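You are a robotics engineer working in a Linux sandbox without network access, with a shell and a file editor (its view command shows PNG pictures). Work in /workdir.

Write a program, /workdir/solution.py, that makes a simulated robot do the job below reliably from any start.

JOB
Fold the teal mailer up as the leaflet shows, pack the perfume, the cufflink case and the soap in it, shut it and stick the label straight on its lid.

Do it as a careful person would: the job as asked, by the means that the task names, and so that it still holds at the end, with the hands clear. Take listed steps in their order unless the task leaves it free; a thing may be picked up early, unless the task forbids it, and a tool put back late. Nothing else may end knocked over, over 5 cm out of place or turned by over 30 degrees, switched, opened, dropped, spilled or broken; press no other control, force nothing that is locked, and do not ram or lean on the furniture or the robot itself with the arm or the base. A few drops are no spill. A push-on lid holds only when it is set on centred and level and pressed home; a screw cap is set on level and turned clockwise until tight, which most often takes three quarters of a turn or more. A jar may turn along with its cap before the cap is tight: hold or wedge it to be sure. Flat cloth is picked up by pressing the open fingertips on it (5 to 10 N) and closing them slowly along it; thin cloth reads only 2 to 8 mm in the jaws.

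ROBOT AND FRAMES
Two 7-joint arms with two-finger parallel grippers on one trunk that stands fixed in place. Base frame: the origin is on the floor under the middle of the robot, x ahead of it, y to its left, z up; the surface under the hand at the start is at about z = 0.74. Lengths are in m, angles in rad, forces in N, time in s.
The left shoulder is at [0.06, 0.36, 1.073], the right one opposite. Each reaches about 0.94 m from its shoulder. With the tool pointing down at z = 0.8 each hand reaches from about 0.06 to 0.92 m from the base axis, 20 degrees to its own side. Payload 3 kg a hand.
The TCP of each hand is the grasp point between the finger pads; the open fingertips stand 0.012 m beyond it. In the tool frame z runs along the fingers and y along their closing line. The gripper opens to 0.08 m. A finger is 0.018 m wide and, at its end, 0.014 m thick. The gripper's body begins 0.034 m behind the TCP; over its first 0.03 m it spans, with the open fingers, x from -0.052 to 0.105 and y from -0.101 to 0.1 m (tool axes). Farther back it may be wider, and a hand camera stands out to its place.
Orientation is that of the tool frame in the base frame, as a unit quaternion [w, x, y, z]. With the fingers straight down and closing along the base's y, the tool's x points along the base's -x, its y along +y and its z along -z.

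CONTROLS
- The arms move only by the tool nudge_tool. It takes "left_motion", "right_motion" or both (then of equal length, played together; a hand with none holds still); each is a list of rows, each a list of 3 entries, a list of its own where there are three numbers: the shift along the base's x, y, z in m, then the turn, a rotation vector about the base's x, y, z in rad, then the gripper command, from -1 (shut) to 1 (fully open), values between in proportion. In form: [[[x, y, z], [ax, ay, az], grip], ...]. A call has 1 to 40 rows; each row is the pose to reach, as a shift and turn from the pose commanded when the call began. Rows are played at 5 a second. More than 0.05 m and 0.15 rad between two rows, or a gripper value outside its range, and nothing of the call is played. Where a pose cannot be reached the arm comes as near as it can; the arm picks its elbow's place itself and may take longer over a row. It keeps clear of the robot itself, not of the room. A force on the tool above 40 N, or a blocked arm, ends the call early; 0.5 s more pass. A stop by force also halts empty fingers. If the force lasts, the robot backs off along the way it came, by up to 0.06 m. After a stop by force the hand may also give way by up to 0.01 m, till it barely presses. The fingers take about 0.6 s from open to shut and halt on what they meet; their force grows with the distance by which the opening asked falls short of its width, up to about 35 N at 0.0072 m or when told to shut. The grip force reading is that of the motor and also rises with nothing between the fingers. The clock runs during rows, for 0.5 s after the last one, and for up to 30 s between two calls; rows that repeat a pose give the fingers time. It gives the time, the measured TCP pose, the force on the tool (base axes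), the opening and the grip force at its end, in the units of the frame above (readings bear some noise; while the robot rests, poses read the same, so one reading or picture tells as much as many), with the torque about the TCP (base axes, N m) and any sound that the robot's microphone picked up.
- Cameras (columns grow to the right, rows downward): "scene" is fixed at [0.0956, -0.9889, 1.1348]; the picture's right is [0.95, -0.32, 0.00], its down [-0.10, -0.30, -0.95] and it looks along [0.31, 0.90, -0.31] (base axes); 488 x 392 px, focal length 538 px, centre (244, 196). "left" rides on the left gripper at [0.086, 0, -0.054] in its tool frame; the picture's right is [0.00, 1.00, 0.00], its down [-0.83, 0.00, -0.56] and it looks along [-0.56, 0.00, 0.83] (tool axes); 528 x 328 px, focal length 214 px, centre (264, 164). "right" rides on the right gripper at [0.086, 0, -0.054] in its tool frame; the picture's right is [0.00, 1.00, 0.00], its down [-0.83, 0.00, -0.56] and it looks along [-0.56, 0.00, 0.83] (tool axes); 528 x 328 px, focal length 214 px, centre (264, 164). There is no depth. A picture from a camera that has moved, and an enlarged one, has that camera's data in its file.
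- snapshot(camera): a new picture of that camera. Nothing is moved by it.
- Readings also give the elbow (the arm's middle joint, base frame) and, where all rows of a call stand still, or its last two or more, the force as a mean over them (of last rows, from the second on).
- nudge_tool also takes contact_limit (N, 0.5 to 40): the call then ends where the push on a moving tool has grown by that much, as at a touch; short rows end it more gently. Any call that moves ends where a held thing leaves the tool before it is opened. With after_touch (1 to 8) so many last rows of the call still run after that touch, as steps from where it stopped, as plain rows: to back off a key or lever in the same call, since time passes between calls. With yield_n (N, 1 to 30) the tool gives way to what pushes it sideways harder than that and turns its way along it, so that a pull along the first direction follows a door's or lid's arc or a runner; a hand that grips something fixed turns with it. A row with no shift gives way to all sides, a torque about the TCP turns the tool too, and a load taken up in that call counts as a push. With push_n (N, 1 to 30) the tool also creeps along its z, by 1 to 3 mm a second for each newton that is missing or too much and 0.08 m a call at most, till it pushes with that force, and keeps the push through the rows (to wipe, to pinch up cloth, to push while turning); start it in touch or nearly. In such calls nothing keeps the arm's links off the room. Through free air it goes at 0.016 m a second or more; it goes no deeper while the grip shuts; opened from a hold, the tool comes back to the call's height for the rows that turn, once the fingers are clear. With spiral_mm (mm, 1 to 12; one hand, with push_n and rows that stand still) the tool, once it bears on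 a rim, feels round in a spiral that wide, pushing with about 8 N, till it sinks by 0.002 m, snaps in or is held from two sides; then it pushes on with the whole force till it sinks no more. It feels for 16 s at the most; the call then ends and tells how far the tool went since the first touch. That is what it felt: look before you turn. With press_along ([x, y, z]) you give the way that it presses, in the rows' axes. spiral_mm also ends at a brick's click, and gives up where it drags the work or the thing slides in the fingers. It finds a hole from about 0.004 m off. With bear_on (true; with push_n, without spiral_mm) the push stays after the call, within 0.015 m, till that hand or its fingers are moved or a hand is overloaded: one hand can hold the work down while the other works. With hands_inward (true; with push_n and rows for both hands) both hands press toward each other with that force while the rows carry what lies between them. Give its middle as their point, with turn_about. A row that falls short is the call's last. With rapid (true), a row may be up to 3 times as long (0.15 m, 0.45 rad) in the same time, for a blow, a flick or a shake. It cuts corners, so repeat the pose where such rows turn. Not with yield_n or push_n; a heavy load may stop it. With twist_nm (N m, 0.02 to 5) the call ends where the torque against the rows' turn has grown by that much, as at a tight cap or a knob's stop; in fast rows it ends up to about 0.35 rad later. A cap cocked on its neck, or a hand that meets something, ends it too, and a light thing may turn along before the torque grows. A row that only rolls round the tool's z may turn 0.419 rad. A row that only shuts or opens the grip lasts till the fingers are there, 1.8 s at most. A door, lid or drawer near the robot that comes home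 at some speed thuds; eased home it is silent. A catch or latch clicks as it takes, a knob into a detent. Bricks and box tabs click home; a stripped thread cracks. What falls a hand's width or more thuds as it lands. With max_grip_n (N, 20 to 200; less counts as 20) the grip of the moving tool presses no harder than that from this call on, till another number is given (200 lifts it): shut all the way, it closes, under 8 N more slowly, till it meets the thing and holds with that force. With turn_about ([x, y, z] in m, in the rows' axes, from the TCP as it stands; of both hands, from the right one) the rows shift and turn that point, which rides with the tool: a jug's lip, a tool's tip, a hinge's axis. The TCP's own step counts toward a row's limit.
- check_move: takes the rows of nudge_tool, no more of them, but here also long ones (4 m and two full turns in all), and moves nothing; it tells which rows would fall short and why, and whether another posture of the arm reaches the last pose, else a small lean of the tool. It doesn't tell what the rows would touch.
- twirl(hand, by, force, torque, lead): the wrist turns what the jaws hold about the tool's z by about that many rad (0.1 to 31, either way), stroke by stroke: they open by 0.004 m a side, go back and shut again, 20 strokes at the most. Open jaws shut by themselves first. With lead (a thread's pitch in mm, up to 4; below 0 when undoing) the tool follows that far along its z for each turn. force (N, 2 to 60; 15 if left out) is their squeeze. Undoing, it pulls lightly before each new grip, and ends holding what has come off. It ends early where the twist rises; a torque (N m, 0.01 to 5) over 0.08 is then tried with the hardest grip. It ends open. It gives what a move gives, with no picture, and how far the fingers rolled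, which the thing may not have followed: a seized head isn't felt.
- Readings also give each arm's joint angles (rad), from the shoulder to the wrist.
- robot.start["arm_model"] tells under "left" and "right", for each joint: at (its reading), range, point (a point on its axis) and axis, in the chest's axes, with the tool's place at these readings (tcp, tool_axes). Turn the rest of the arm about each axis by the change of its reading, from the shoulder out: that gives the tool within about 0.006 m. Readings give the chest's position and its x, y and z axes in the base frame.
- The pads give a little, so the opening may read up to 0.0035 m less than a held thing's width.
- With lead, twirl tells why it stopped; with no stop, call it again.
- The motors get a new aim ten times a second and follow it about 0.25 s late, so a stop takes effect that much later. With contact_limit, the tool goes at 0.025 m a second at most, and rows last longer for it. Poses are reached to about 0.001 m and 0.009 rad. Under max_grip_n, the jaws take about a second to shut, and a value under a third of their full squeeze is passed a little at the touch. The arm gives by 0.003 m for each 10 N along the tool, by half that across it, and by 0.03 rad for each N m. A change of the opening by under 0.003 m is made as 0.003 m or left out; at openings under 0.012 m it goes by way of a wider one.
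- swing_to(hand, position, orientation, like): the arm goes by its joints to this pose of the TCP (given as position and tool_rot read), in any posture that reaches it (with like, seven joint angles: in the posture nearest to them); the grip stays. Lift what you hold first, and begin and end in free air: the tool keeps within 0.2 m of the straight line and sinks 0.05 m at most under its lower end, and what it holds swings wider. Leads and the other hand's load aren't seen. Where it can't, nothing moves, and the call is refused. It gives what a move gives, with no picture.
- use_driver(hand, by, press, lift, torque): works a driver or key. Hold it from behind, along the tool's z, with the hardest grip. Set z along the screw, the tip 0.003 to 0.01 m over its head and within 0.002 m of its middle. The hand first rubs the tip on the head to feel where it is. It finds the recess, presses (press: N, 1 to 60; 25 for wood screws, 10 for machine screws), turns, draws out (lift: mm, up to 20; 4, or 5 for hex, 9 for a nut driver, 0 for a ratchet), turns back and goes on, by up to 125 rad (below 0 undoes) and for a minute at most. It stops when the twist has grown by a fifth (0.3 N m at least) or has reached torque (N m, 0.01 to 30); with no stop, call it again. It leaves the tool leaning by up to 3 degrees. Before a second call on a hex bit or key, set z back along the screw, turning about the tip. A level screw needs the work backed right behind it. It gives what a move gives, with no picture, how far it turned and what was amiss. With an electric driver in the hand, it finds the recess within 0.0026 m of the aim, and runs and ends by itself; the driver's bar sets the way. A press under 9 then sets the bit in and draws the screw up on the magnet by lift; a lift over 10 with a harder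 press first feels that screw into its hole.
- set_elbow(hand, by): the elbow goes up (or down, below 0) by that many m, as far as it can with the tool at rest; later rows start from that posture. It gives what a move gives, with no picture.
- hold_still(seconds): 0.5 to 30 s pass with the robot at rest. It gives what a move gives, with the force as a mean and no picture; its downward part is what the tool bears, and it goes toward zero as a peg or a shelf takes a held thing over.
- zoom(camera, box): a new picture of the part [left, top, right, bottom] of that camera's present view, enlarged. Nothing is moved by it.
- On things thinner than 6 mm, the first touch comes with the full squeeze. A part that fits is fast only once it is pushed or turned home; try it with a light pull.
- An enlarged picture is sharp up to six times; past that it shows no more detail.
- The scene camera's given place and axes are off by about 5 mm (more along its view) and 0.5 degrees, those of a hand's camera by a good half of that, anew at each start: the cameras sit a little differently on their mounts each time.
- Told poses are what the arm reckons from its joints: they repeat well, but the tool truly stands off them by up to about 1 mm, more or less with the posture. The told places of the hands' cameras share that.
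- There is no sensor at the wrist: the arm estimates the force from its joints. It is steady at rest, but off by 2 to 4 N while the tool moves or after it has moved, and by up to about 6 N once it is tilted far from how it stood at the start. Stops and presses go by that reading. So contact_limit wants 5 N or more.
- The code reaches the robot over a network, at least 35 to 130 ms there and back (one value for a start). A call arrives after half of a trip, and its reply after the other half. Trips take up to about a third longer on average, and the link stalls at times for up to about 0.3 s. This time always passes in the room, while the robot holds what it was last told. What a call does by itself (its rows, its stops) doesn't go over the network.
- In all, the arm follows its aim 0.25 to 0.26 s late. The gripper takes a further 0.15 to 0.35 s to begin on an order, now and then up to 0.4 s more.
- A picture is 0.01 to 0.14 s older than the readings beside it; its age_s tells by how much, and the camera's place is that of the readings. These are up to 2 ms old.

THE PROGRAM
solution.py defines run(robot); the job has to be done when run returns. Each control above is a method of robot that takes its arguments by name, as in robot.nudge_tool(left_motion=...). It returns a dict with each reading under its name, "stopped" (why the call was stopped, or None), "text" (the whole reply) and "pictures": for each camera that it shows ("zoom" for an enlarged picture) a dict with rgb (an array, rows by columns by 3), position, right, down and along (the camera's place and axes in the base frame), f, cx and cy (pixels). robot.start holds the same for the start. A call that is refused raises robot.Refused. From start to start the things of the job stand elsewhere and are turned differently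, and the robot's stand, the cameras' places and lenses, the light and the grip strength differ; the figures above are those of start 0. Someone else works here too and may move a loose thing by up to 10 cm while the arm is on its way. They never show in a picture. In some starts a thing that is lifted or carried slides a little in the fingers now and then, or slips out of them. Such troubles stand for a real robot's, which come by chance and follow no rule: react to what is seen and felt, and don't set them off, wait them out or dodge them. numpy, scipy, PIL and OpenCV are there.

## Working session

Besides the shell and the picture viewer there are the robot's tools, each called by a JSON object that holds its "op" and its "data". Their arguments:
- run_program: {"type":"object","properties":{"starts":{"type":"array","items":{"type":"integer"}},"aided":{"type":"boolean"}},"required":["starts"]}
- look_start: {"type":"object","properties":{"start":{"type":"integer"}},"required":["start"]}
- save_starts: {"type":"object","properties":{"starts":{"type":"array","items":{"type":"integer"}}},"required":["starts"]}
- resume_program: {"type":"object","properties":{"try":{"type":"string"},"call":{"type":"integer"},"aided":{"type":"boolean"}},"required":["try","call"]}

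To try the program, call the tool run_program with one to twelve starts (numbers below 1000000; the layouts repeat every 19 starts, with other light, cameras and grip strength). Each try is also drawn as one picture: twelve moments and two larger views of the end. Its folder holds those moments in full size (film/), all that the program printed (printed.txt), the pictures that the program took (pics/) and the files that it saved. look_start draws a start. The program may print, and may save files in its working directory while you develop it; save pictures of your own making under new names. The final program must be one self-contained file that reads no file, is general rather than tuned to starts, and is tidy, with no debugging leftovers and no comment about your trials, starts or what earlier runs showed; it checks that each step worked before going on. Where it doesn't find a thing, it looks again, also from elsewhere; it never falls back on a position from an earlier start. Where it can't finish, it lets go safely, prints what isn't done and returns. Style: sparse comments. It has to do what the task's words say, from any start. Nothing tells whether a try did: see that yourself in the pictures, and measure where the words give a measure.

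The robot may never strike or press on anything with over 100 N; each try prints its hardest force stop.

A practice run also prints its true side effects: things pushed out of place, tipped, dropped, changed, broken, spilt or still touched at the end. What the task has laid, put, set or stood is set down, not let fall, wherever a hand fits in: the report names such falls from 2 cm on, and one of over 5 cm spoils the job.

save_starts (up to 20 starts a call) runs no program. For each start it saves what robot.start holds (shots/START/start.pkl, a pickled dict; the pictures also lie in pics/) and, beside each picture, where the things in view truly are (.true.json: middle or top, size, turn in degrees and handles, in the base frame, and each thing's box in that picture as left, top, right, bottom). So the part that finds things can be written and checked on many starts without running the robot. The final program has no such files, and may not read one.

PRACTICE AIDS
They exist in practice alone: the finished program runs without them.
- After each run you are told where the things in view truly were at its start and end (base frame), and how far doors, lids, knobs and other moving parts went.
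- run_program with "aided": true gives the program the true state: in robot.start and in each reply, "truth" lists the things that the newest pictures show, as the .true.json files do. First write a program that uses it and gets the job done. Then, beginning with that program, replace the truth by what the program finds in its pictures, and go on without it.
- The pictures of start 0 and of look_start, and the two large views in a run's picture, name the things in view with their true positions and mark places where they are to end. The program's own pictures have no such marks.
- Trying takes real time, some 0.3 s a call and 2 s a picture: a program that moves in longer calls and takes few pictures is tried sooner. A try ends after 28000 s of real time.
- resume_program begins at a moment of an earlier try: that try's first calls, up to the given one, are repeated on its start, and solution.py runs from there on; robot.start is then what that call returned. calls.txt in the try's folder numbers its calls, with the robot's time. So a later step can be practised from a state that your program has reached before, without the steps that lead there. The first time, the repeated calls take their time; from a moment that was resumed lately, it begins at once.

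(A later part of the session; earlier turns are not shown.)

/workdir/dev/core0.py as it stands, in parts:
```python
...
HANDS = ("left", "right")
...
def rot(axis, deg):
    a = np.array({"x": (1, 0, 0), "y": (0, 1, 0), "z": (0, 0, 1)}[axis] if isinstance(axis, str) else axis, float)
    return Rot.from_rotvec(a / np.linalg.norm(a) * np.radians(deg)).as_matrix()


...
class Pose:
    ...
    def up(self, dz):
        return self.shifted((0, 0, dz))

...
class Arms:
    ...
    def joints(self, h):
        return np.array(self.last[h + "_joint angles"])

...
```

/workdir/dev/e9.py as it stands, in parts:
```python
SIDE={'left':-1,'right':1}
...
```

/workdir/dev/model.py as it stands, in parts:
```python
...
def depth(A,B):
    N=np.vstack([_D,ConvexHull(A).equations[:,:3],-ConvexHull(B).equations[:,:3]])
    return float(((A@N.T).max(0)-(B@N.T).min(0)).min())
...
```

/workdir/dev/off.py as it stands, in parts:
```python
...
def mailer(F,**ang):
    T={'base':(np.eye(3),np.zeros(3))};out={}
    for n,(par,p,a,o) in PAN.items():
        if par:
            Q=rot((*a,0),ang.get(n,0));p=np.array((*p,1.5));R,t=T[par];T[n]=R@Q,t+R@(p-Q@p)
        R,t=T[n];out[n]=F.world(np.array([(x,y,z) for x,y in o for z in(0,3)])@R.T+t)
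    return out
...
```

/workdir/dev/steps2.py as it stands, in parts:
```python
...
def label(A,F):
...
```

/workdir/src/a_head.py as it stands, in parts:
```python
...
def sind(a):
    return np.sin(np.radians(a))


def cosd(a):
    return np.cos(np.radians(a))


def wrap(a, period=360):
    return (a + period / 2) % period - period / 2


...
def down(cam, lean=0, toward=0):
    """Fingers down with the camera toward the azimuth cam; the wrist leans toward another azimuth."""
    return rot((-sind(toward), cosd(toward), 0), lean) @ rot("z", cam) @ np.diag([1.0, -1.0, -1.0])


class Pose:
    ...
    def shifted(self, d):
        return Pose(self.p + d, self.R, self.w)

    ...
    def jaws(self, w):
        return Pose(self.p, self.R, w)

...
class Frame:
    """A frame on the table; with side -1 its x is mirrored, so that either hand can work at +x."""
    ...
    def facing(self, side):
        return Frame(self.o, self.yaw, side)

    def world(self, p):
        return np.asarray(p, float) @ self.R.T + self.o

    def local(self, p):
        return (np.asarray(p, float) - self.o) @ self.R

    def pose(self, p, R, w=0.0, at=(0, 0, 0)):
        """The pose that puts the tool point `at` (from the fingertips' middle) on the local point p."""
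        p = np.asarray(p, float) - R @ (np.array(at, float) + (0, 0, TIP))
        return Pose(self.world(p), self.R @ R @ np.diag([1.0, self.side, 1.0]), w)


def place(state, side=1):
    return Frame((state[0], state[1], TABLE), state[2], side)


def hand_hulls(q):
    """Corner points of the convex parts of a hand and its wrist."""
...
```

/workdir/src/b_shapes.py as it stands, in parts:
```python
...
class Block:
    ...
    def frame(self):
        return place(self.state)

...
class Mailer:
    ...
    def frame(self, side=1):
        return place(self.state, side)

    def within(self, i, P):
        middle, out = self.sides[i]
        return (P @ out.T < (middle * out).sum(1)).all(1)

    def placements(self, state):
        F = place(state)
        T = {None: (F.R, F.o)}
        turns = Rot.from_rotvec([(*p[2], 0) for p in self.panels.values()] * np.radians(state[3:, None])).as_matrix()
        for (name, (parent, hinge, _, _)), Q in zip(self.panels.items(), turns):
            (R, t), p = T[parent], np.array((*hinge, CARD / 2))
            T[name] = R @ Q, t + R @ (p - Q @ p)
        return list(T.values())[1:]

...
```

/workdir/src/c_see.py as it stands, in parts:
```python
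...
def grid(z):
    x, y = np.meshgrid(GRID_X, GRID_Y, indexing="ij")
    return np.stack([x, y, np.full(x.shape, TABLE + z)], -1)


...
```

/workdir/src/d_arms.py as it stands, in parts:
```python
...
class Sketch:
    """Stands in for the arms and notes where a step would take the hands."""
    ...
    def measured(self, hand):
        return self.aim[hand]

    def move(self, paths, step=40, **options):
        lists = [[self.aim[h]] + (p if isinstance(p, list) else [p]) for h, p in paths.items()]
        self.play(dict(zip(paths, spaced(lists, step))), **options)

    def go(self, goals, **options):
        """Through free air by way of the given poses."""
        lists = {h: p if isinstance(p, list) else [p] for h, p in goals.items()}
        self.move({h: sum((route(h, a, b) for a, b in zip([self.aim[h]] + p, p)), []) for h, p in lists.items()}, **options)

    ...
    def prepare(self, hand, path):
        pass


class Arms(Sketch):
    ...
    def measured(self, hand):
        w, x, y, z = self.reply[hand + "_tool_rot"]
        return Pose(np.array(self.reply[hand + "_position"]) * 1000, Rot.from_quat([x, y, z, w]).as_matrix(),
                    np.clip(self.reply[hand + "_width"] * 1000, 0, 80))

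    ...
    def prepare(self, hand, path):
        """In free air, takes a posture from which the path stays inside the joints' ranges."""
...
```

```bash
cd /workdir; cat > src/e_steps.py <<'E'


def roles(F):
    """The hand that works at the frame's +x, and the one that holds."""
    return HANDS[::-F.side]


def ready(F, hand):
    """Clear of the mailer, with all of it in the camera's view."""
    return F.facing(SIDE[hand]).pose((170, -40, 200), down(-25, 5, -25), 80)


def landing(q, depth):
    return [q.up(z) for z in (28, 12, 4, 1.5, 0, -3, -6) if z > -depth] + [q.up(-depth)]


def shove(arms, a, b, spread):
    """Both hands press on the blank and slide it; the line between them goes from a to b (x, y, yaw)."""
    arms.go({h: shove_pose(h, a, spread).up(70) for h in HANDS})
    arms.move({h: landing(shove_pose(h, a, spread), 2) for h in HANDS})
    sunk = {h: arms.measured(h).p[2] - shove_pose(h, a, spread).p[2] - 2 for h in HANDS}
    n = int((np.hypot(*(b - a)[:2]) + spread * np.radians(abs(b - a)[2])) / 8) + 3
    way = np.cumsum([0] + [min(4, i + 1, 2 * (n - i)) for i in range(n)])
    arms.move({h: [shove_pose(h, a + (b - a) * t, spread).up(sunk[h]) for t in way / way[-1]] for h in HANDS})
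    arms.move({h: [arms.aim[h].up(6), arms.aim[h].up(80)] for h in HANDS})


def shove_pose(hand, line, spread):
    F = Frame(place(line, SIDE[hand]).world((spread, 0, 0)), -90, SIDE[hand])
    return F.pose((0, 0, 2.5), down(0, 12, 90), 0, (0, -13.5, 0))


def feel_edge(arms, hand, at, edge):
    """Sets a finger on the table outside a flap and slides it up to the edge; gives that and the table's height."""
    arms.move({hand: landing(at(edge + 9, 0), 1.5)})
    floor = arms.measured(hand).p[2] - at(0, 0).p[2] + 0.5
    arms.move({hand: [at(edge + d, floor) for d in (9, 9, 4.5, 1, -1, -2.5, -4)]})
    return reached(arms, hand, at), floor


def reached(arms, hand, at):
    return (arms.measured(hand).p - at(0, 0).p) @ (at(1, 0).p - at(0, 0).p)


def pry(at, hinge, edge, floor, top, easing=0.02):
    """The finger's flat side bears on the flap's edge and carries it up by friction."""
    radius = lambda a: edge - hinge - 3.6 + easing * a
    return [at(hinge + radius(a) * cosd(a), floor + radius(a) * sind(a))
            for a in (0, 3, 8, 15, 24, 34, 46, 58, 70, 80, 90, 96) if a <= top]


def behind_wall(F, rows):
    return [F.pose((x, 59 + r * cosd(a) + 14 * sind(a), r * sind(a) - 14 * cosd(a)), down(180 + toward, lean, toward))
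            for a, r, x, lean, toward in rows]


# Wall angle, distance from its crease, x, lean and the lean's azimuth.
BACK_SWING = ((45, 108, 83, 78, 0), (60, 100, 83, 78, 3), (75, 90, 82, 75, 14), (90, 78, 80, 70, 28), (105, 67, 76, 63, 40),
              (120, 56, 70, 50, 45), (132, 52, 64, 40, 45), (143, 50, 62, 35, 45), (151, 50, 60, 31, 45), (158, 50, 58, 28, 45))


def lift_back(arms, F):
    """Pries up a wing of the lid, gets under it and gives the back wall its first fold."""
    work, hold = roles(F)
    at = lambda x, z: F.pose((x, 190, z), down(-90), 0, (0, 13.6, 0))
    weight = F.pose((-70, -30, CARD), down(-90), 80)
    wedge = [F.pose(p, down(cam, lean)) for *p, cam, lean in (
        (150, 190, 35, -100, 5), (150, 180, 10, 180, 42), (126, 175, 7, 180, 42), (112, 205, 10, 180, 48),
        (98, 170, 14, 180, 54), (90, 205, 17, 180, 58), (84, 180, 21, 180, 61))]
    swing = behind_wall(F, ((21, 120, 83, 67, 0), (30, 115, 83, 74, 0)) + BACK_SWING[:5])
    arms.go({work: at(140, 70), hold: weight.up(60)})
    arms.prepare(work, [at(140, 0)] + wedge + swing)
    arms.move({hold: landing(weight, 8)})
    arms.move({work: pry(at, 80, *feel_edge(arms, work, at, 131.3), 58) + wedge[:2]})
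    arms.move({work: wedge[2:]}, 10)
    arms.move({work: swing}, 15)
    arms.move({work: swing[-2:1:-1] + behind_wall(F, [(35, 110, 160, 60, 0)])}, 25)
    arms.move({work: arms.aim[work].shifted(F.R @ (15, 0, 90)), hold: [weight, weight.up(40)]})


def fold_front(arms, F):
    """Pries the front wall up twice, gets under it and folds it well past upright."""
    work, hold = roles(F)
    at = lambda r, z, x=22, lean=0: F.pose((x, -r, z), down(0, lean), 0, (0, -13.6, 0))
    weight = F.pose((-92, 31, CARD), down(110), 80)
    arms.go({work: at(128, 70), hold: [weight.shifted(F.R @ (-40, -60, 170)), weight.up(50)]})
    arms.move({hold: landing(weight, 8)})
    edge, floor = feel_edge(arms, work, at, 119.5)
    arms.move({work: pry(at, 59, edge + 0.2, floor, 34, -0.11)})
    arms.move({work: [at(120, 22), at(126, 10), at(126, 3)] + [at(edge + d, floor) for d in (5, 0, -1.5, -3, -4.5)]})
    crease = reached(arms, work, at) - 58.5
    arms.move({work: [at(crease + 59 * cosd(a) - inward, 59 * sind(a) - 8)
                      for a, inward in ((12, 4), (18, 4), (26, 4), (36, 3), (48, 2), (58, 0))]})
    arms.move({work: [at(112, 36), at(124, 22, 45), at(124, 12, 72), at(121, 8, 72)]})
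    over = lambda a: at(crease + 47 * cosd(a), 47 * sind(a) + 2, 72, 25)
    arms.move({work: [at(crease + 59 * cosd(a), 59 * sind(a) - 11, 72, max(0, a - 40) / 2) for a in (22, 35, 48, 62, 76, 90)]
               + [over(a) for a in (104, 118, 130, 140, 148)] + [over(154)] * 28}, 12)
    arms.move({work: [over(a) for a in (140, 120, 100, 85, 75)] + [over(75).up(60)]}, 20)
    arms.move({hold: [weight, weight.up(50), weight.shifted(F.R @ (-40, -60, 170))]})


def fold_back(arms, F):
    """Folds the back wall well past upright, so that it stays up."""
    work, hold = roles(F)
    weight = F.pose((-203, 0, CARD), down(180), 76)
    swing = behind_wall(F, ((35, 110, 170, 66, 0), (33, 110, 95, 74, 0)) + BACK_SWING)
    arms.go({hold: weight.up(60), work: F.pose((230, 60, 130), down(180, 40))})
    arms.prepare(work, swing)
    arms.move({hold: landing(weight, 8), work: swing[0]})
    arms.move({work: swing[1:] + swing[-1:] * 25}, 15)
    arms.move({work: swing[-2:4:-1] + behind_wall(F, ((72, 80, 110, 68, 20), (70, 90, 190, 60, 10)))}, 25)
    arms.move({hold: [weight, weight.up(80)], work: F.pose((230, 40, 150), down(180, 40))})


def wall_grip(F):
    return F.pose((-52, -59, 42), down(180, 36, 180))


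def pinch_wall(arms, F, to):
    """Takes the front wall between the fingers, tows the mailer to another frame and holds it down there."""
    hold, grip = roles(F)[1], wall_grip(F)
    arms.go({hold: grip.jaws(36).up(70)})
    arms.move({hold: [grip.jaws(36).up(z) for z in (35, 18, 0, 0)] + [grip] * 5})
    arms.move({hold: [wall_grip(to).up(z) for z in (0, 0, -1.5, -3)], roles(F)[0]: ready(to, roles(F)[0])}, 18)


def free_wall(arms, F):
    hold = roles(F)[1]
    grip = arms.aim[hold].up(3)
    arms.move({hold: [grip, grip.jaws(36), grip.jaws(36).shifted(F.R @ (-20, -5, 40)), grip.jaws(36).shifted(F.R @ (-30, -5, 75))]})


# Ear angle, distance from its crease, the camera's azimuth, lean and the lean's azimuth.
EAR_SWING = {1: ((-48, 44, 0, 40, 0), (-24, 43, 0, 42, 0), (0, 42, 0, 43, 0), (20, 42, 0, 44, 0), (40, 42, 0, 45, 0),
                 (58, 42, -6, 45, -5), (74, 42, -22, 42, -15), (88, 42, -40, 34, -25), (102, 43, -58, 24, -35),
                 (116, 44, -72, 18, -45), (128, 46, -84, 15, -55), (139, 48, -90, 15, -65)),
             -1: ((-50, 44, -100, 0, 0), (-25, 42, -100, 4, -70), (0, 40, -100, 10, -70), (20, 40, -100, 12, -60),
                  (40, 40, -100, 12, -45), (58, 40, -96, 12, -30), (74, 39, -90, 12, -15), (88, 39, -82, 12, 0),
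                  (102, 39, -72, 12, 10), (116, 41, -62, 12, 20), (128, 43, -54, 12, 30), (139, 45, -48, 12, 40))}


def fold_ears(arms, F):
    """One corner of the shut fingers swings the back ear in, then the front ear."""
    work = roles(F)[0]
    for end, aside in ((1, 25), (-1, 10)):
        corner = lambda a, r: (87.5, 59 * end, 0) + rot("x", -3 * end) @ (
            r * cosd(a) + 1.5 * sind(a), end * (1.5 * cosd(a) - r * sind(a)), 33)
        swing = [F.pose(corner(a, r), down(*attitude), 0, (-8, 13.6, 0)) for a, r, *attitude in EAR_SWING[end]]
        arms.go({work: swing[0].shifted(F.R @ (28, 0, 80))})
        arms.prepare(work, swing)
        arms.move({work: [swing[0].shifted(F.R @ (aside - 12, 0, 30)), swing[0]]})
        arms.move({work: swing[1:] + swing[-1:] * 8}, 12)
        arms.move({work: swing[-2:4:-1] + [swing[5].shifted(F.R @ d) for d in ((aside, 0, 0), (2 * aside, 0, 55))]}, 20)


def inner_point(a, b, r, off=1.5):
    """A point of the inner wall, with the outer wall raised by a and the inner one by b."""
    top = a + max(0.14 * (b - a), 0.75 * (b - a) - 55)
    return (90.7 + 61.3 * cosd(a) + 6.5 * cosd(top) + r * cosd(b) + off * sind(b), -2,
            1.5 + 61.3 * sind(a) + 6.5 * sind(top) + r * sind(b) - off * cosd(b))


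def curl_side(arms, F):
    """Pries the inner wall up, pinches it and folds the outer wall by it."""
    work = roles(F)[0]
    at = lambda x, z: F.pose((x, -2, z), down(-90), 0, (0, 13.6, 0))
    grip = lambda a, b, r, w: F.pose(inner_point(a, b, r, 0), down(-90, 90 - b), w)
    lift = ([grip(0, 56, 85, 48), grip(0, 56, 60, 48), grip(0, 58, 40, 48)]
            + [grip(a, 58 + 0.46 * a, 40, 0) for a in (0, 8, 20, 32, 44, 56, 68, 80, 84)]
            + [grip(84, 97, 40, 40), grip(70, 90, 76, 60)])
    arms.go({work: at(226, 70)})
    arms.prepare(work, [at(226, 0)] + lift)
    arms.move({work: pry(at, 155, *feel_edge(arms, work, at, 217.5), 96) + [at(170, 64), at(200, 70)]})
    arms.move({work: lift}, 15)


def lock_side(arms, F, back_is_loose):
    """Stands the outer wall up, rolls the inner wall over the ears and presses its tabs home."""
    work, hold = roles(F)
    outer = lambda a, lean, w=80: F.pose((90.7 + 53 * cosd(a) + 1.5 * sind(a), -2, 1.5 + 53 * sind(a) - 1.5 * cosd(a)),
                                         down(-90, lean), w, (0, -w / 2, 0))
    prop = lambda a, r=205: F.pose((-55, 60.5 + r * cosd(a), r * sind(a)), down(180, 36, 180), 0, (0, -13.6, 0))
    astride = lambda z, w, lean=0: F.pose((87.5, -2, z + 9), down(-90, lean, 180), w, (0, 0, -9))
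    rise = [outer(18, 42), outer(36, 44), outer(54, 48), outer(72, 52), outer(88, 58), outer(88, 58, 66), outer(88, 57, 52),
            outer(88, 55, 40)]
    roll = []
    for b, r, lean in ((150, 13, 50), (172, 16, 37), (190, 20, 26), (210, 25, 14), (228, 30, 5), (243, 35, 0), (255, 40, 0),
                       (262, 42, 0)):
        w = (92.6 - inner_point(90, b, r)[0]) / cosd(lean)
        roll.append(F.pose(inner_point(90, b, r), down(-90, lean), w, (0, w / 2, 0)))
    arms.go({work: rise[0].shifted(F.R @ (70, 0, 80))})
    arms.prepare(work, rise + roll)
    arms.move({work: rise[0].shifted(F.R @ (35, 0, 30))})
    arms.move({work: rise}, 12)
    arms.move({work: roll[:2]}, 8)
    free_wall(arms, F)
    above = F.pose((-85, -60, 260), down(180, 36, 180))
    if back_is_loose:
        arms.move({hold: [above, prop(66, 295), prop(52)]})
        arms.move({hold: [prop(a) for a in (65, 75, 85, 92)]}, 15)
    arms.move({work: roll[2:] + [astride(22, 13)]}, 6)
    arms.move({work: [astride(20, 13), astride(18, 13)] + [astride(18, 8.7)] * 3 + [astride(16, 8.7)]})
    arms.sounds = ""
    for z, lean in ((15, 2), (14, 4), (12, 5), (10, 5)):
        if arms.sounds.count("click") < 2:
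            arms.move({work: [astride(z, 8.7, lean)] * 2})
    arms.move({work: astride(19, 8.7, 2)})
    arms.move({work: [astride(19, 30, 2), astride(100, 30)]})
    if back_is_loose:
        arms.move({hold: [prop(80), prop(80, 275), above], work: ready(F, work)})


def fold_wing(arms, F):
    """One hand holds the lid by its tuck; the other folds a wing in and squeezes its crease."""
    work, hold = roles(F)
    grip = F.pose((18, 60, 208), down(180, 32, 180))
    at = lambda x, y, w=0: F.pose((x, y, 122), down(180, 85), w, (0, -w / 2, 0))
    swing = [at(124, 86)] + [at(79.5 + r * cosd(a) + 1.5 * sind(a), 60 - r * sind(a) + 1.5 * cosd(a) + 13.5 * (a < 100), w)
                             for a, r, w in ((0, 43, 0), (20, 44, 0), (40, 45, 0), (60, 46, 20), (78, 47, 40), (92, 47, 44),
                                             (108, 35, 44), (124, 36, 36), (140, 37, 27), (152, 37, 20), (160, 37, 15))]
    arms.go({hold: [F.pose((-150, 0, 270), down(180, 30, 180), 50), grip.jaws(50).up(60)], work: at(200, 40).up(40)})
    arms.prepare(work, swing)
    arms.move({hold: [grip.jaws(50)] + [grip] * 4 + [grip.up(-2)], work: [at(164, 86)] * 5 + swing[:1]})
    arms.move({work: swing[1:8]}, 10)
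    arms.move({work: swing[8:] + swing[-1:] * 15}, 6)
    arms.move({work: [at(44, 36, 40), at(60, 26, 50), at(130, 26, 50)]}, 20)
    arms.move({hold: [grip, grip.jaws(50), grip.jaws(50).up(60), F.pose((-150, 0, 270), down(180, 30, 180), 50)],
               work: [arms.aim[work]] * 2 + [at(200, 20, 50).up(40)]})


def shut_lid(arms, F):
    """Folds the tuck no further than it must, so that it wedges; one hand steers it in while the other backs the box."""
    work, hold = roles(F)
    roll = lambda a, w, x=60, dz=0: F.pose((x, 60 - 38 * sind(a), 177 + 38 * cosd(a) + dz), rot("x", a) @ down(180, 90), w)
    backing = lambda *p: F.pose(p, down(180, 68), 0, (0, -13.6, 0))
    on_lid = lambda a: F.pose((10, 59 - 108 * sind(a), 62.5 + 108 * cosd(a) + 1.5 * sind(a)), down(180))

    def on_tuck(a, tuck, lean):
        b = a + tuck
        return F.pose((10, 59 - 114.5 * sind(a) - 35 * sind(b) + 1.5 * cosd(b), 62.5 + 114.5 * cosd(a) + 35 * cosd(b) + 1.5 * sind(b)),
                      down(180, lean, -90), 0, (0, 13.5, 0))

    fold = [roll(0, 50), roll(0, 0)] + [roll(a, 0, dz=-3) for a in range(0, 89, 11)]
    arms.go({hold: on_tuck(0, 88, 0).shifted(F.R @ (-70, 0, 90)), work: [roll(0, 50, 170), roll(0, 50, 125)]})
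    arms.prepare(work, fold)
    arms.move({work: fold})
    arms.move({hold: [on_tuck(0, 88, 0).up(z) for z in (30, 8, 0)], work: roll(88, 0)})
    arms.move({work: [roll(88, 12, 60, 4), roll(88, 12, 110, 6), roll(60, 12, 150, 6),
                      backing(140, 70, 130), backing(110, 78, 70), backing(72, 78, 50)]})
    arms.move({work: backing(72, 63, 50)}, 6)
    arms.move({hold: [on_tuck(*row) for row in ((0, 90, 0), (12, 90, 3), (25, 90, 6), (38, 92, 9), (50, 96, 12))]}, 10)
    arms.move({hold: [on_tuck(a, tuck, 15) for a, tuck in ((56, 104), (60, 108), (64, 108), (70, 106))]}, 5)
    arms.move({hold: [arms.aim[hold].shifted(F.R @ d) for d in ((0, -14, 4), (0, -20, 60))] + [on_lid(55).shifted(F.R @ (0, -15, 5))]})
    arms.move({hold: [on_lid(a) for a in (66, 75, 84, 88, 89.5, 91)] + [on_lid(92)] * 20}, 5)
    arms.move({hold: arms.aim[hold].up(90), work: [backing(72, 78, 50), backing(150, 78, 120)]}, 15)


def label_grip(L, x, z, w=0, lean=73):
    """The label's free end between the fingers, which come from its right."""
    return L.pose((x, -35, z), down(-90, lean), w)


def take_label(arms, L):
    arms.go({"right": label_grip(L, 60, 190, 34)})
    arms.prepare("right", [label_grip(L, 16, 89)])
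    arms.move({"right": [label_grip(L, 50, 110, 34), label_grip(L, 47, 95, 34), label_grip(L, 45, 89, 34)]})
    arms.move({"right": [label_grip(L, 16, 89, w) for w in (34, 28, 22, 16, 12, 0, 0)]}, 8)
    arms.move({"right": label_grip(L, 16, 140)}, 6)


def lay_label(arms, D):
    """The right hand lays the label on the lid and lets go once the left one pins it."""
    pin = lambda x, z: D.pose((x, 25, 64 + z), down(180, 28, 180), 0, (8, 0, 0))
    arms.go({"right": label_grip(D, 16, 140, 0, 65), "left": pin(-110, 90)})
    arms.move({"right": label_grip(D, 16, 100, 0, 65)}, 20)
    arms.move({"right": label_grip(D, 16, 84, 0, 65)}, 5)
    arms.move({"left": [pin(-18, z) for z in (40, 12, 5, 1, -1, -3, -3)]})
    arms.move({"right": [label_grip(D, x, z, 13, 65) for x, z in ((16, 84), (16, 84), (45, 86), (120, 150))]}, 12)
    arms.move({"left": pin(-18, 40)}, 12)


def press_label(arms, D):
    on = lambda x, y: D.pose((x, y, 64), down(180))
    arms.go({"left": on(-18, 0).up(40)})
    arms.move({"left": [on(x, y).up(z) for x in (-18, 0, 18) for y in (0, 27, -27) for z in (12, 4, 1, -1.5, -3.5, -3.5, 8)]})
    arms.move({"left": arms.aim["left"].up(60)})
E
cat > src/f_plan.py <<'E'


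def box_gap(P, middle, half):
    d = np.abs(P - middle) - half
    return np.linalg.norm(np.maximum(d, 0), axis=-1) + np.minimum(d.max(-1), 0)


def crowding(gap, wanted):
    return np.maximum(wanted - gap, 0) ** 2


def filled(hulls):
    """Points all over convex bodies."""
    t = np.linspace(0, 0.5, 4)[:, None, None, None]
    return np.vstack([(P * t + P[:, None] * (1 - t)).reshape(-1, 3) for P in hulls])


def underside(P):
    """Thins points to the lowest one over each patch of table."""
    P = P[np.argsort(P[:, 2])]
    return P[np.unique(np.round(P[:, :2] / 14) @ (1000, 1), return_index=True)[1]]


def swept(steps):
    """The room that the hands need for (step, side) pairs, about a mailer at the origin that faces the robot."""
    sketch = Sketch({h: ready(place((0, 0, -90)), h) for h in HANDS})
    for step, side in steps:
        step(sketch, place((0, 0, -90), side))
    poses = sketch.poses[:1]
    for q in sketch.poses:
        if (q.gap(poses[-1]) > (10, 0.08)).any():
            poses.append(q)
    return underside(np.vstack([underside(filled(hand_hulls(q))) for q in poses]))


class Room:
    """The table's edges and what stands on it."""

    def __init__(self, front, left, foot, label):
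        self.front, self.left, self.leaflet, self.label = front, left, place(foot), label

    def gap(self, P, blocks=()):
        """From points to the nearest of the robot's stand, the leaflet, the label's feeder and the given blocks."""
        gaps = [box_gap(P, (0, 0, TABLE - 50), (145, 500, 52)),
                box_gap(self.leaflet.local(P) @ rot("x", -30), (0, 100, 150), (225, 100, 165)),
                box_gap(self.label.frame().local(P), (0, 29, 0), (62, 72, 78))]
        return np.min(gaps + [box_gap(b.frame().local(P), 0, np.multiply(b.size, (0.5, 0.5, 1))) for b in blocks], 0)

    def inside(self, P):
        """How far points lie from the table's edges and the leaflet's foot."""
        return np.min([P[..., 0] - self.front, self.left - P[..., 1],
                       box_gap(self.leaflet.local(P), (0, 200, 0), (225, 200, 100))], 0)


class Stage:
    """Where the mailer may lie for some steps: clear of everything, and where the arms have room in their joints."""

    def __init__(self, room, steps, body, margin, reach, ideal):
        self.room, self.margin, self.reach, self.ideal = room, margin, reach, ideal
        self.cloud = underside(np.vstack([swept(steps), body]))

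    def cost(self, spots):
        x, gap = spots[:, 0], self.room.gap(self.cloud + np.pad(spots, ((0, 0), (0, 1)))[:, None]).min(1)
        return (crowding(gap, 25) + crowding(x - self.room.front - self.margin, 25) + crowding(self.reach - x, 25)
                + (((spots - self.ideal) / (14, 20)) ** 2).sum(1))

    def choose(self, near):
        """The best spot, with a liking for staying near the last one."""
        best = np.array((450.0, 0.0))
        for step in (45, 12, 4):
            spots = best + step * np.mgrid[-4:5, -4:5].reshape(2, -1).T
            best = spots[(self.cost(spots) + 0.1 * np.linalg.norm(spots - near[:2], axis=1)).argmin()]
        self.spot = np.r_[best, -90]
        if self.suits(near, 20):
            self.spot = np.r_[near[:2], -90]
        return self.spot

    def suits(self, state, leeway=90):
        here, there = self.cost(np.array([state[:2], self.spot[:2]]))
        return here - there + 6 * wrap(state[2] + 90) ** 2 < leeway


class Slide:
    """Strokes that take the blank to a spot, round whatever is in the way; places are those of its middle."""

    STEP, MIDDLE, FOLLOWS = np.array((12, 12, 7.5)), np.array((0, 50, 0)), np.array((0.9, 0.9, 0.72))

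    def __init__(self, room, mailer, spot, blocks):
        self.room, self.mailer, self.blocks = room, mailer, blocks
        goal = self.middle(spot)
        self.first = goal - self.STEP * np.round((goal - (room.front + 45, -400, -270)) / self.STEP)
        self.nodes = self.first + self.STEP * np.moveaxis(np.mgrid[:28, :58, :48], 0, -1)
        free, toll = room.gap(grid(1), blocks), []
        rim = underside(mailer.rim(np.r_[0, 0, 0, mailer.state[3:]])[0][mailer.cut]) - self.MIDDLE
        for nodes in np.moveaxis(self.nodes, 2, 0):
            P = nodes[:, :, None, :2] + (rim @ rot("z", nodes[0, 0, 2]).T)[:, :2]
            gap = ndimage.map_coordinates(free, np.moveaxis(P - (GRID_X[0], GRID_Y[0]), -1, 0) / CELL, order=0).min(-1)
            toll.append((crowding(gap, 25) + crowding(nodes[..., 0] - room.front, 75)) / 100)
        self.toll = np.stack(toll, -1)
        self.rest = np.where(np.abs(self.nodes - goal).max(-1) < 1, 0.0, 1e6)
        lengths = np.linalg.norm(np.mgrid[-1:2, -1:2, -1:2].T * (2, 1, 1), axis=-1).T
        for _ in range(80):
            self.rest = np.minimum(self.rest, self.toll + ndimage.grey_erosion(self.rest, structure=-lengths, mode="nearest"))

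    def middle(self, state):
        return np.r_[place(state).world(self.MIDDLE)[:2], wrap(state[2] + 90) - 90]

    def stroke(self, state):
        """The next stroke's two lines and spread, and where it should leave the blank."""
        now = self.middle(state)
        way = self.nodes - now
        near = (np.hypot(way[..., 0], way[..., 1]) < 170) & (np.abs(way[..., 2]) < (44 if self.mailer["back"] < 15 else 12))
        length = np.linalg.norm(way[near] / self.STEP * (1, 1, 2), axis=1)
        along = (now + way[near] * np.linspace(0.1, 1, 10)[:, None, None] - self.first) / self.STEP
        toll = ndimage.map_coordinates(self.toll, np.moveaxis(along, -1, 0), order=1, mode="nearest").mean(0)
        order, options = np.argsort(self.rest[near] + length * (0.6 + toll)), []
        for end in self.nodes[near][order[np.arange(16) ** 2]]:
            after = np.r_[place(end).world(-self.MIDDLE)[:2], end[2]]
            options.append((*max(self.holds(state, after), key=lambda hold: hold[0]), after))
            if options[-1][0] > 8:
                break
        return max(options, key=lambda option: option[0])[1:]

    def holds(self, before, after):
        """Ways to press on the blank for a stroke, each with the room that it leaves."""
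        flat = [(y, 105, skew) for y in (15, 50, 85, 115) for skew in (0, -20, 20)]
        for y, spread, skew in flat if self.mailer["back"] < 15 else [(-15, 182, wrap(before[2] + 90) / 2)]:
            ends = [place(s).world((0, y, 0))[:2] for s in (before, after)]
            way = np.r_[ends[1] - ends[0], wrap(after[2] - before[2])] / self.FOLLOWS
            a = np.r_[ends[0], -90 + skew * max(0, 1 - abs(way[2]) / 60) - way[2] / 2]
            room = 20
            for line, state in ((a, before), (a + way, after)):
                for h in HANDS:
                    tip = place(line, SIDE[h]).world((spread, 0, 0))
                    room = min(room, tip[0] - self.room.front - 8, self.mailer.depth(place(state).local(tip)) - 4,
                               self.room.gap(np.vstack(hand_hulls(shove_pose(h, line, spread))), self.blocks).min())
            yield room - 0.02 * (y + abs(skew)), a, a + way, spread
E
python3 - <<'E'
s=open('/workdir/src/b_shapes.py').read()
s=s.replace('''    def placements(self, state):''','''    def depth(self, p):
        """How far inside the flat blank's outline a point lies."""
        rim = np.vstack([P for P, _ in self.borders] * 2)[self.cut]
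        inside = any(self.within(i, p[None])[0] for i in range(len(self.panels)))
        return np.linalg.norm(rim - p, axis=1).min() * (1 if inside else -1)

    def placements(self, state):''')
open('/workdir/src/b_shapes.py','w').write(s)
E
for r in 042 047 048 051 052 053 054 056 057; do echo == $r; cat runs/${r}_*/printed.txt | sed 's/ [lr]:F=[^ ]* w=[0-9]*//g; s/ t=[0-9.]*//' | grep -v -E "^(prepare|CALL|resync)" | tr '\n' ';' | cut -c1-900; echo; done
```

```text
== 042
pry LLW=19 M=520,-128,741,-107,0 ;TROUBLE call 4 left hand out of reach, approached as far as the arm can: row 15 (row 15: the arm is stretched; short by 0.003 m and 0.0 rad);pry LLW=22 M=519,13,741,-117,0 ;TROUBLE call 4 left hand out of reach, approached as far as the arm can: row 15 (row 15: the arm is stretched; short by 0.009 m and 0.017 rad);pry LLW=22 M=434,-85,741,-94,0 ;roll LLW=37 LID=5 M=437,-86,742,-96,0 ;b LLW=36 BW=100 LID=2 ;off LLW=23 BW=43 LID=1 ;hold BW=42 ;pry FW=27 M=440,-86,742,-96,0 ;[  0.3  59.1 -55.9];pry2 FW=54 ;90 FW=86 M=442,-85,741,-97,0 ;top LFE=-16 RFE=-16 FW=143 ;held LFE=-28 RFE=-28 FW=147 ;[-0.5 -0.4  5.1];off LFE=-12 FW=85 RFE=-12 M=440,-85,741,-96,0 ;B LBE=-5 BW=140 LID=2 RBE=-5 ;held LBE=-20 BW=145 RBE=-20 ;[3.7 3.3 3.4];rel RBE=-6 LBE=-6 ;

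== 047
13 LIW=104 LOW=90 LWT=70 LFE=90 LBE=90 TF=2 LLW=13 FW=86 RLW=-1 BW=91 LID=2 M=462,-111,741,-93,0 ;z20  ;[87.  -1.6 33.2] 13.799999999999999;z18 LIW=105 ;[87.4 -1.6 31.9] 13.799999999999999;z16  ;[87.4 -1.5 31.9] 13.799999999999999;10 LIW=109 LID=3 ;11.2;0 LIW=111 LWT=69 TF=3 LLW=9 M=466,-112,741,-91,0 ;9.1;more  ;H LLW=15 TF=1 LID=1 ;op LIW=95 LOW=88 LFE=89 LWT=65 LLW=16 M=467,-106,741,-91,0 ;up LIW=90 LOW=87 LWT=60 LBE=89 BW=90 LID=0 M=453,-97,790,-91,27 ;look  ;

== 048
TROUBLE call 2 stopped in row 4 (left hand): the held thing left the tool; the commanded pose is now the measured one;

== 051
pry LFE=90 FW=90 LIW=99 LWT=80 LOW=90 RIW=48 LBE=90 RWT=6 RLW=-1 M=480,26,742,-90,0 ;lift RIW=43 RBE=82 ;under RIW=62 RWT=9 ROW=38 RFE=85 RBE=81 ;raised RWT=6 RIW=48 ROW=87 RFE=89 RBE=89 ;s1 RWT=13 RIW=82 ROW=89 RFE=90 ;free RIW=84 ROW=88 RFE=89 ;rolled RIW=126 ROW=90 RWT=46 RFE=90 RBE=90 M=480,24,741,-90,0 ;click RIW=123 RWT=54 ;home RIW=114 RWT=63 ;up RIW=103 ROW=87 RWT=42 RFE=89 RBE=89 M=479,-2,779,-90,24 ;

== 052
TROUBLE call 2 stopped in row 8 (right hand): the force on the tool passed its limit at 40 N (the readings are from after the stop); the commanded pose is now the measured one;

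== 053
feel 0.7 214.9;pry FW=90 LIW=99 LWT=80 RIW=40 LOW=90 LBE=90 RWT=2 BW=89 RBE=73 RLW=-1 RFE=77 M=479,25,742,-90,0 ;lift RIW=37 RWT=4 RBE=82 RFE=86 ROW=36 BW=88 ;under RIW=61 RWT=8 ROW=37 RFE=85 RBE=81 BW=87 ;raised RWT=5 RIW=49 ROW=88 RFE=89 RBE=89 BW=88 ;s1 RWT=11 RIW=67 ROW=90 RFE=90 RBE=90 ;free RWT=10 RIW=68 M=480,27,741,-90,0 ;228 RWT=13 RIW=122 ROW=86 RFE=89 RBE=89 ;(left the tool);rolled RIW=125 ROW=90 RWT=48 RFE=90 RBE=90 M=480,24,741,-90,0 ;click RIW=122 RWT=55 ;home RIW=120 RWT=58 ;up RIW=106 ROW=87 RWT=40 RFE=89 RBE=89 M=477,-1,780,-89,24 ;

== 054
sq 10.0 12.1 z=20.9 ROW=90 RIW=122 RWT=55 RFE=90 RBE=90 LWT=80 LIW=99 LOW=90 FW=90 BW=88 RLW=-1 LBE=90 M=480,24,742,-90,0 ;15,2 9.6 4.9 z=19.9 RIW=113 RWT=67 ;14,4 10.0 6.8 z=18.8 RIW=103 RWT=77 ;12,5 10.2 7.7 z=18.5 RIW=100 RWT=80 heard: click, click;10,5 10.3 7.9 z=18.4 RIW=99 RWT=81 ;9,3 10.6 9.0 z=18.4 RWT=82 BW=89 ;op 29.5 0.1 z=18.6  M=479,26,741,-90,0 ;up RWT=80 LID=-1 ;

== 056
pinch RFE=90 FW=90 RIW=99 RWT=80 ROW=90 RBE=90 BW=89 RLW=-1 LID=-1 LIW=99 LWT=80 LOW=90 M=479,26,741,-90,0 ;unpinch TF=1 M=500,-91,741,-90,0 ;grip  ;down RIW=86 RWT=94 M=499,-104,741,-90,0 ;grip  ;down LBE=90 ;grip LLW=16 M=508,-94,741,-96,0 ;down LIW=86 LWT=93 M=507,-86,741,-97,0 ;hold LID=0 M=507,-80,742,-97,0 ;40 RLW=38 LID=-1 BW=90 ;108 RLW=108 ;160 RLW=160 LID=-2 RWT=93 ;rel RLW=91 LID=-1 ;

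== 057
hold LLW=16 LWT=93 LOW=90 RLW=92 LIW=87 BW=90 RWT=93 RBE=90 RIW=86 M=504,-82,742,-97,0 ;40 LLW=38 FW=90 ;108 LLW=106 TF=1 LID=-1 ;160 LLW=161 TF=2 LID=-2 M=502,-83,742,-97,0 ;rel LLW=92 TF=1 LID=-1 ;t90 TF=74 LID=12 BW=91 M=536,-87,744,-97,2 ;rel TF=36 LID=2 M=525,-85,741,-97,0 ;t105 TF=43 ;TROUBLE call 16 stopped in row 7 (left hand): the force on the tool passed its limit at 42 N (the readings are from after the stop); the commanded pose is now the measured one;
```

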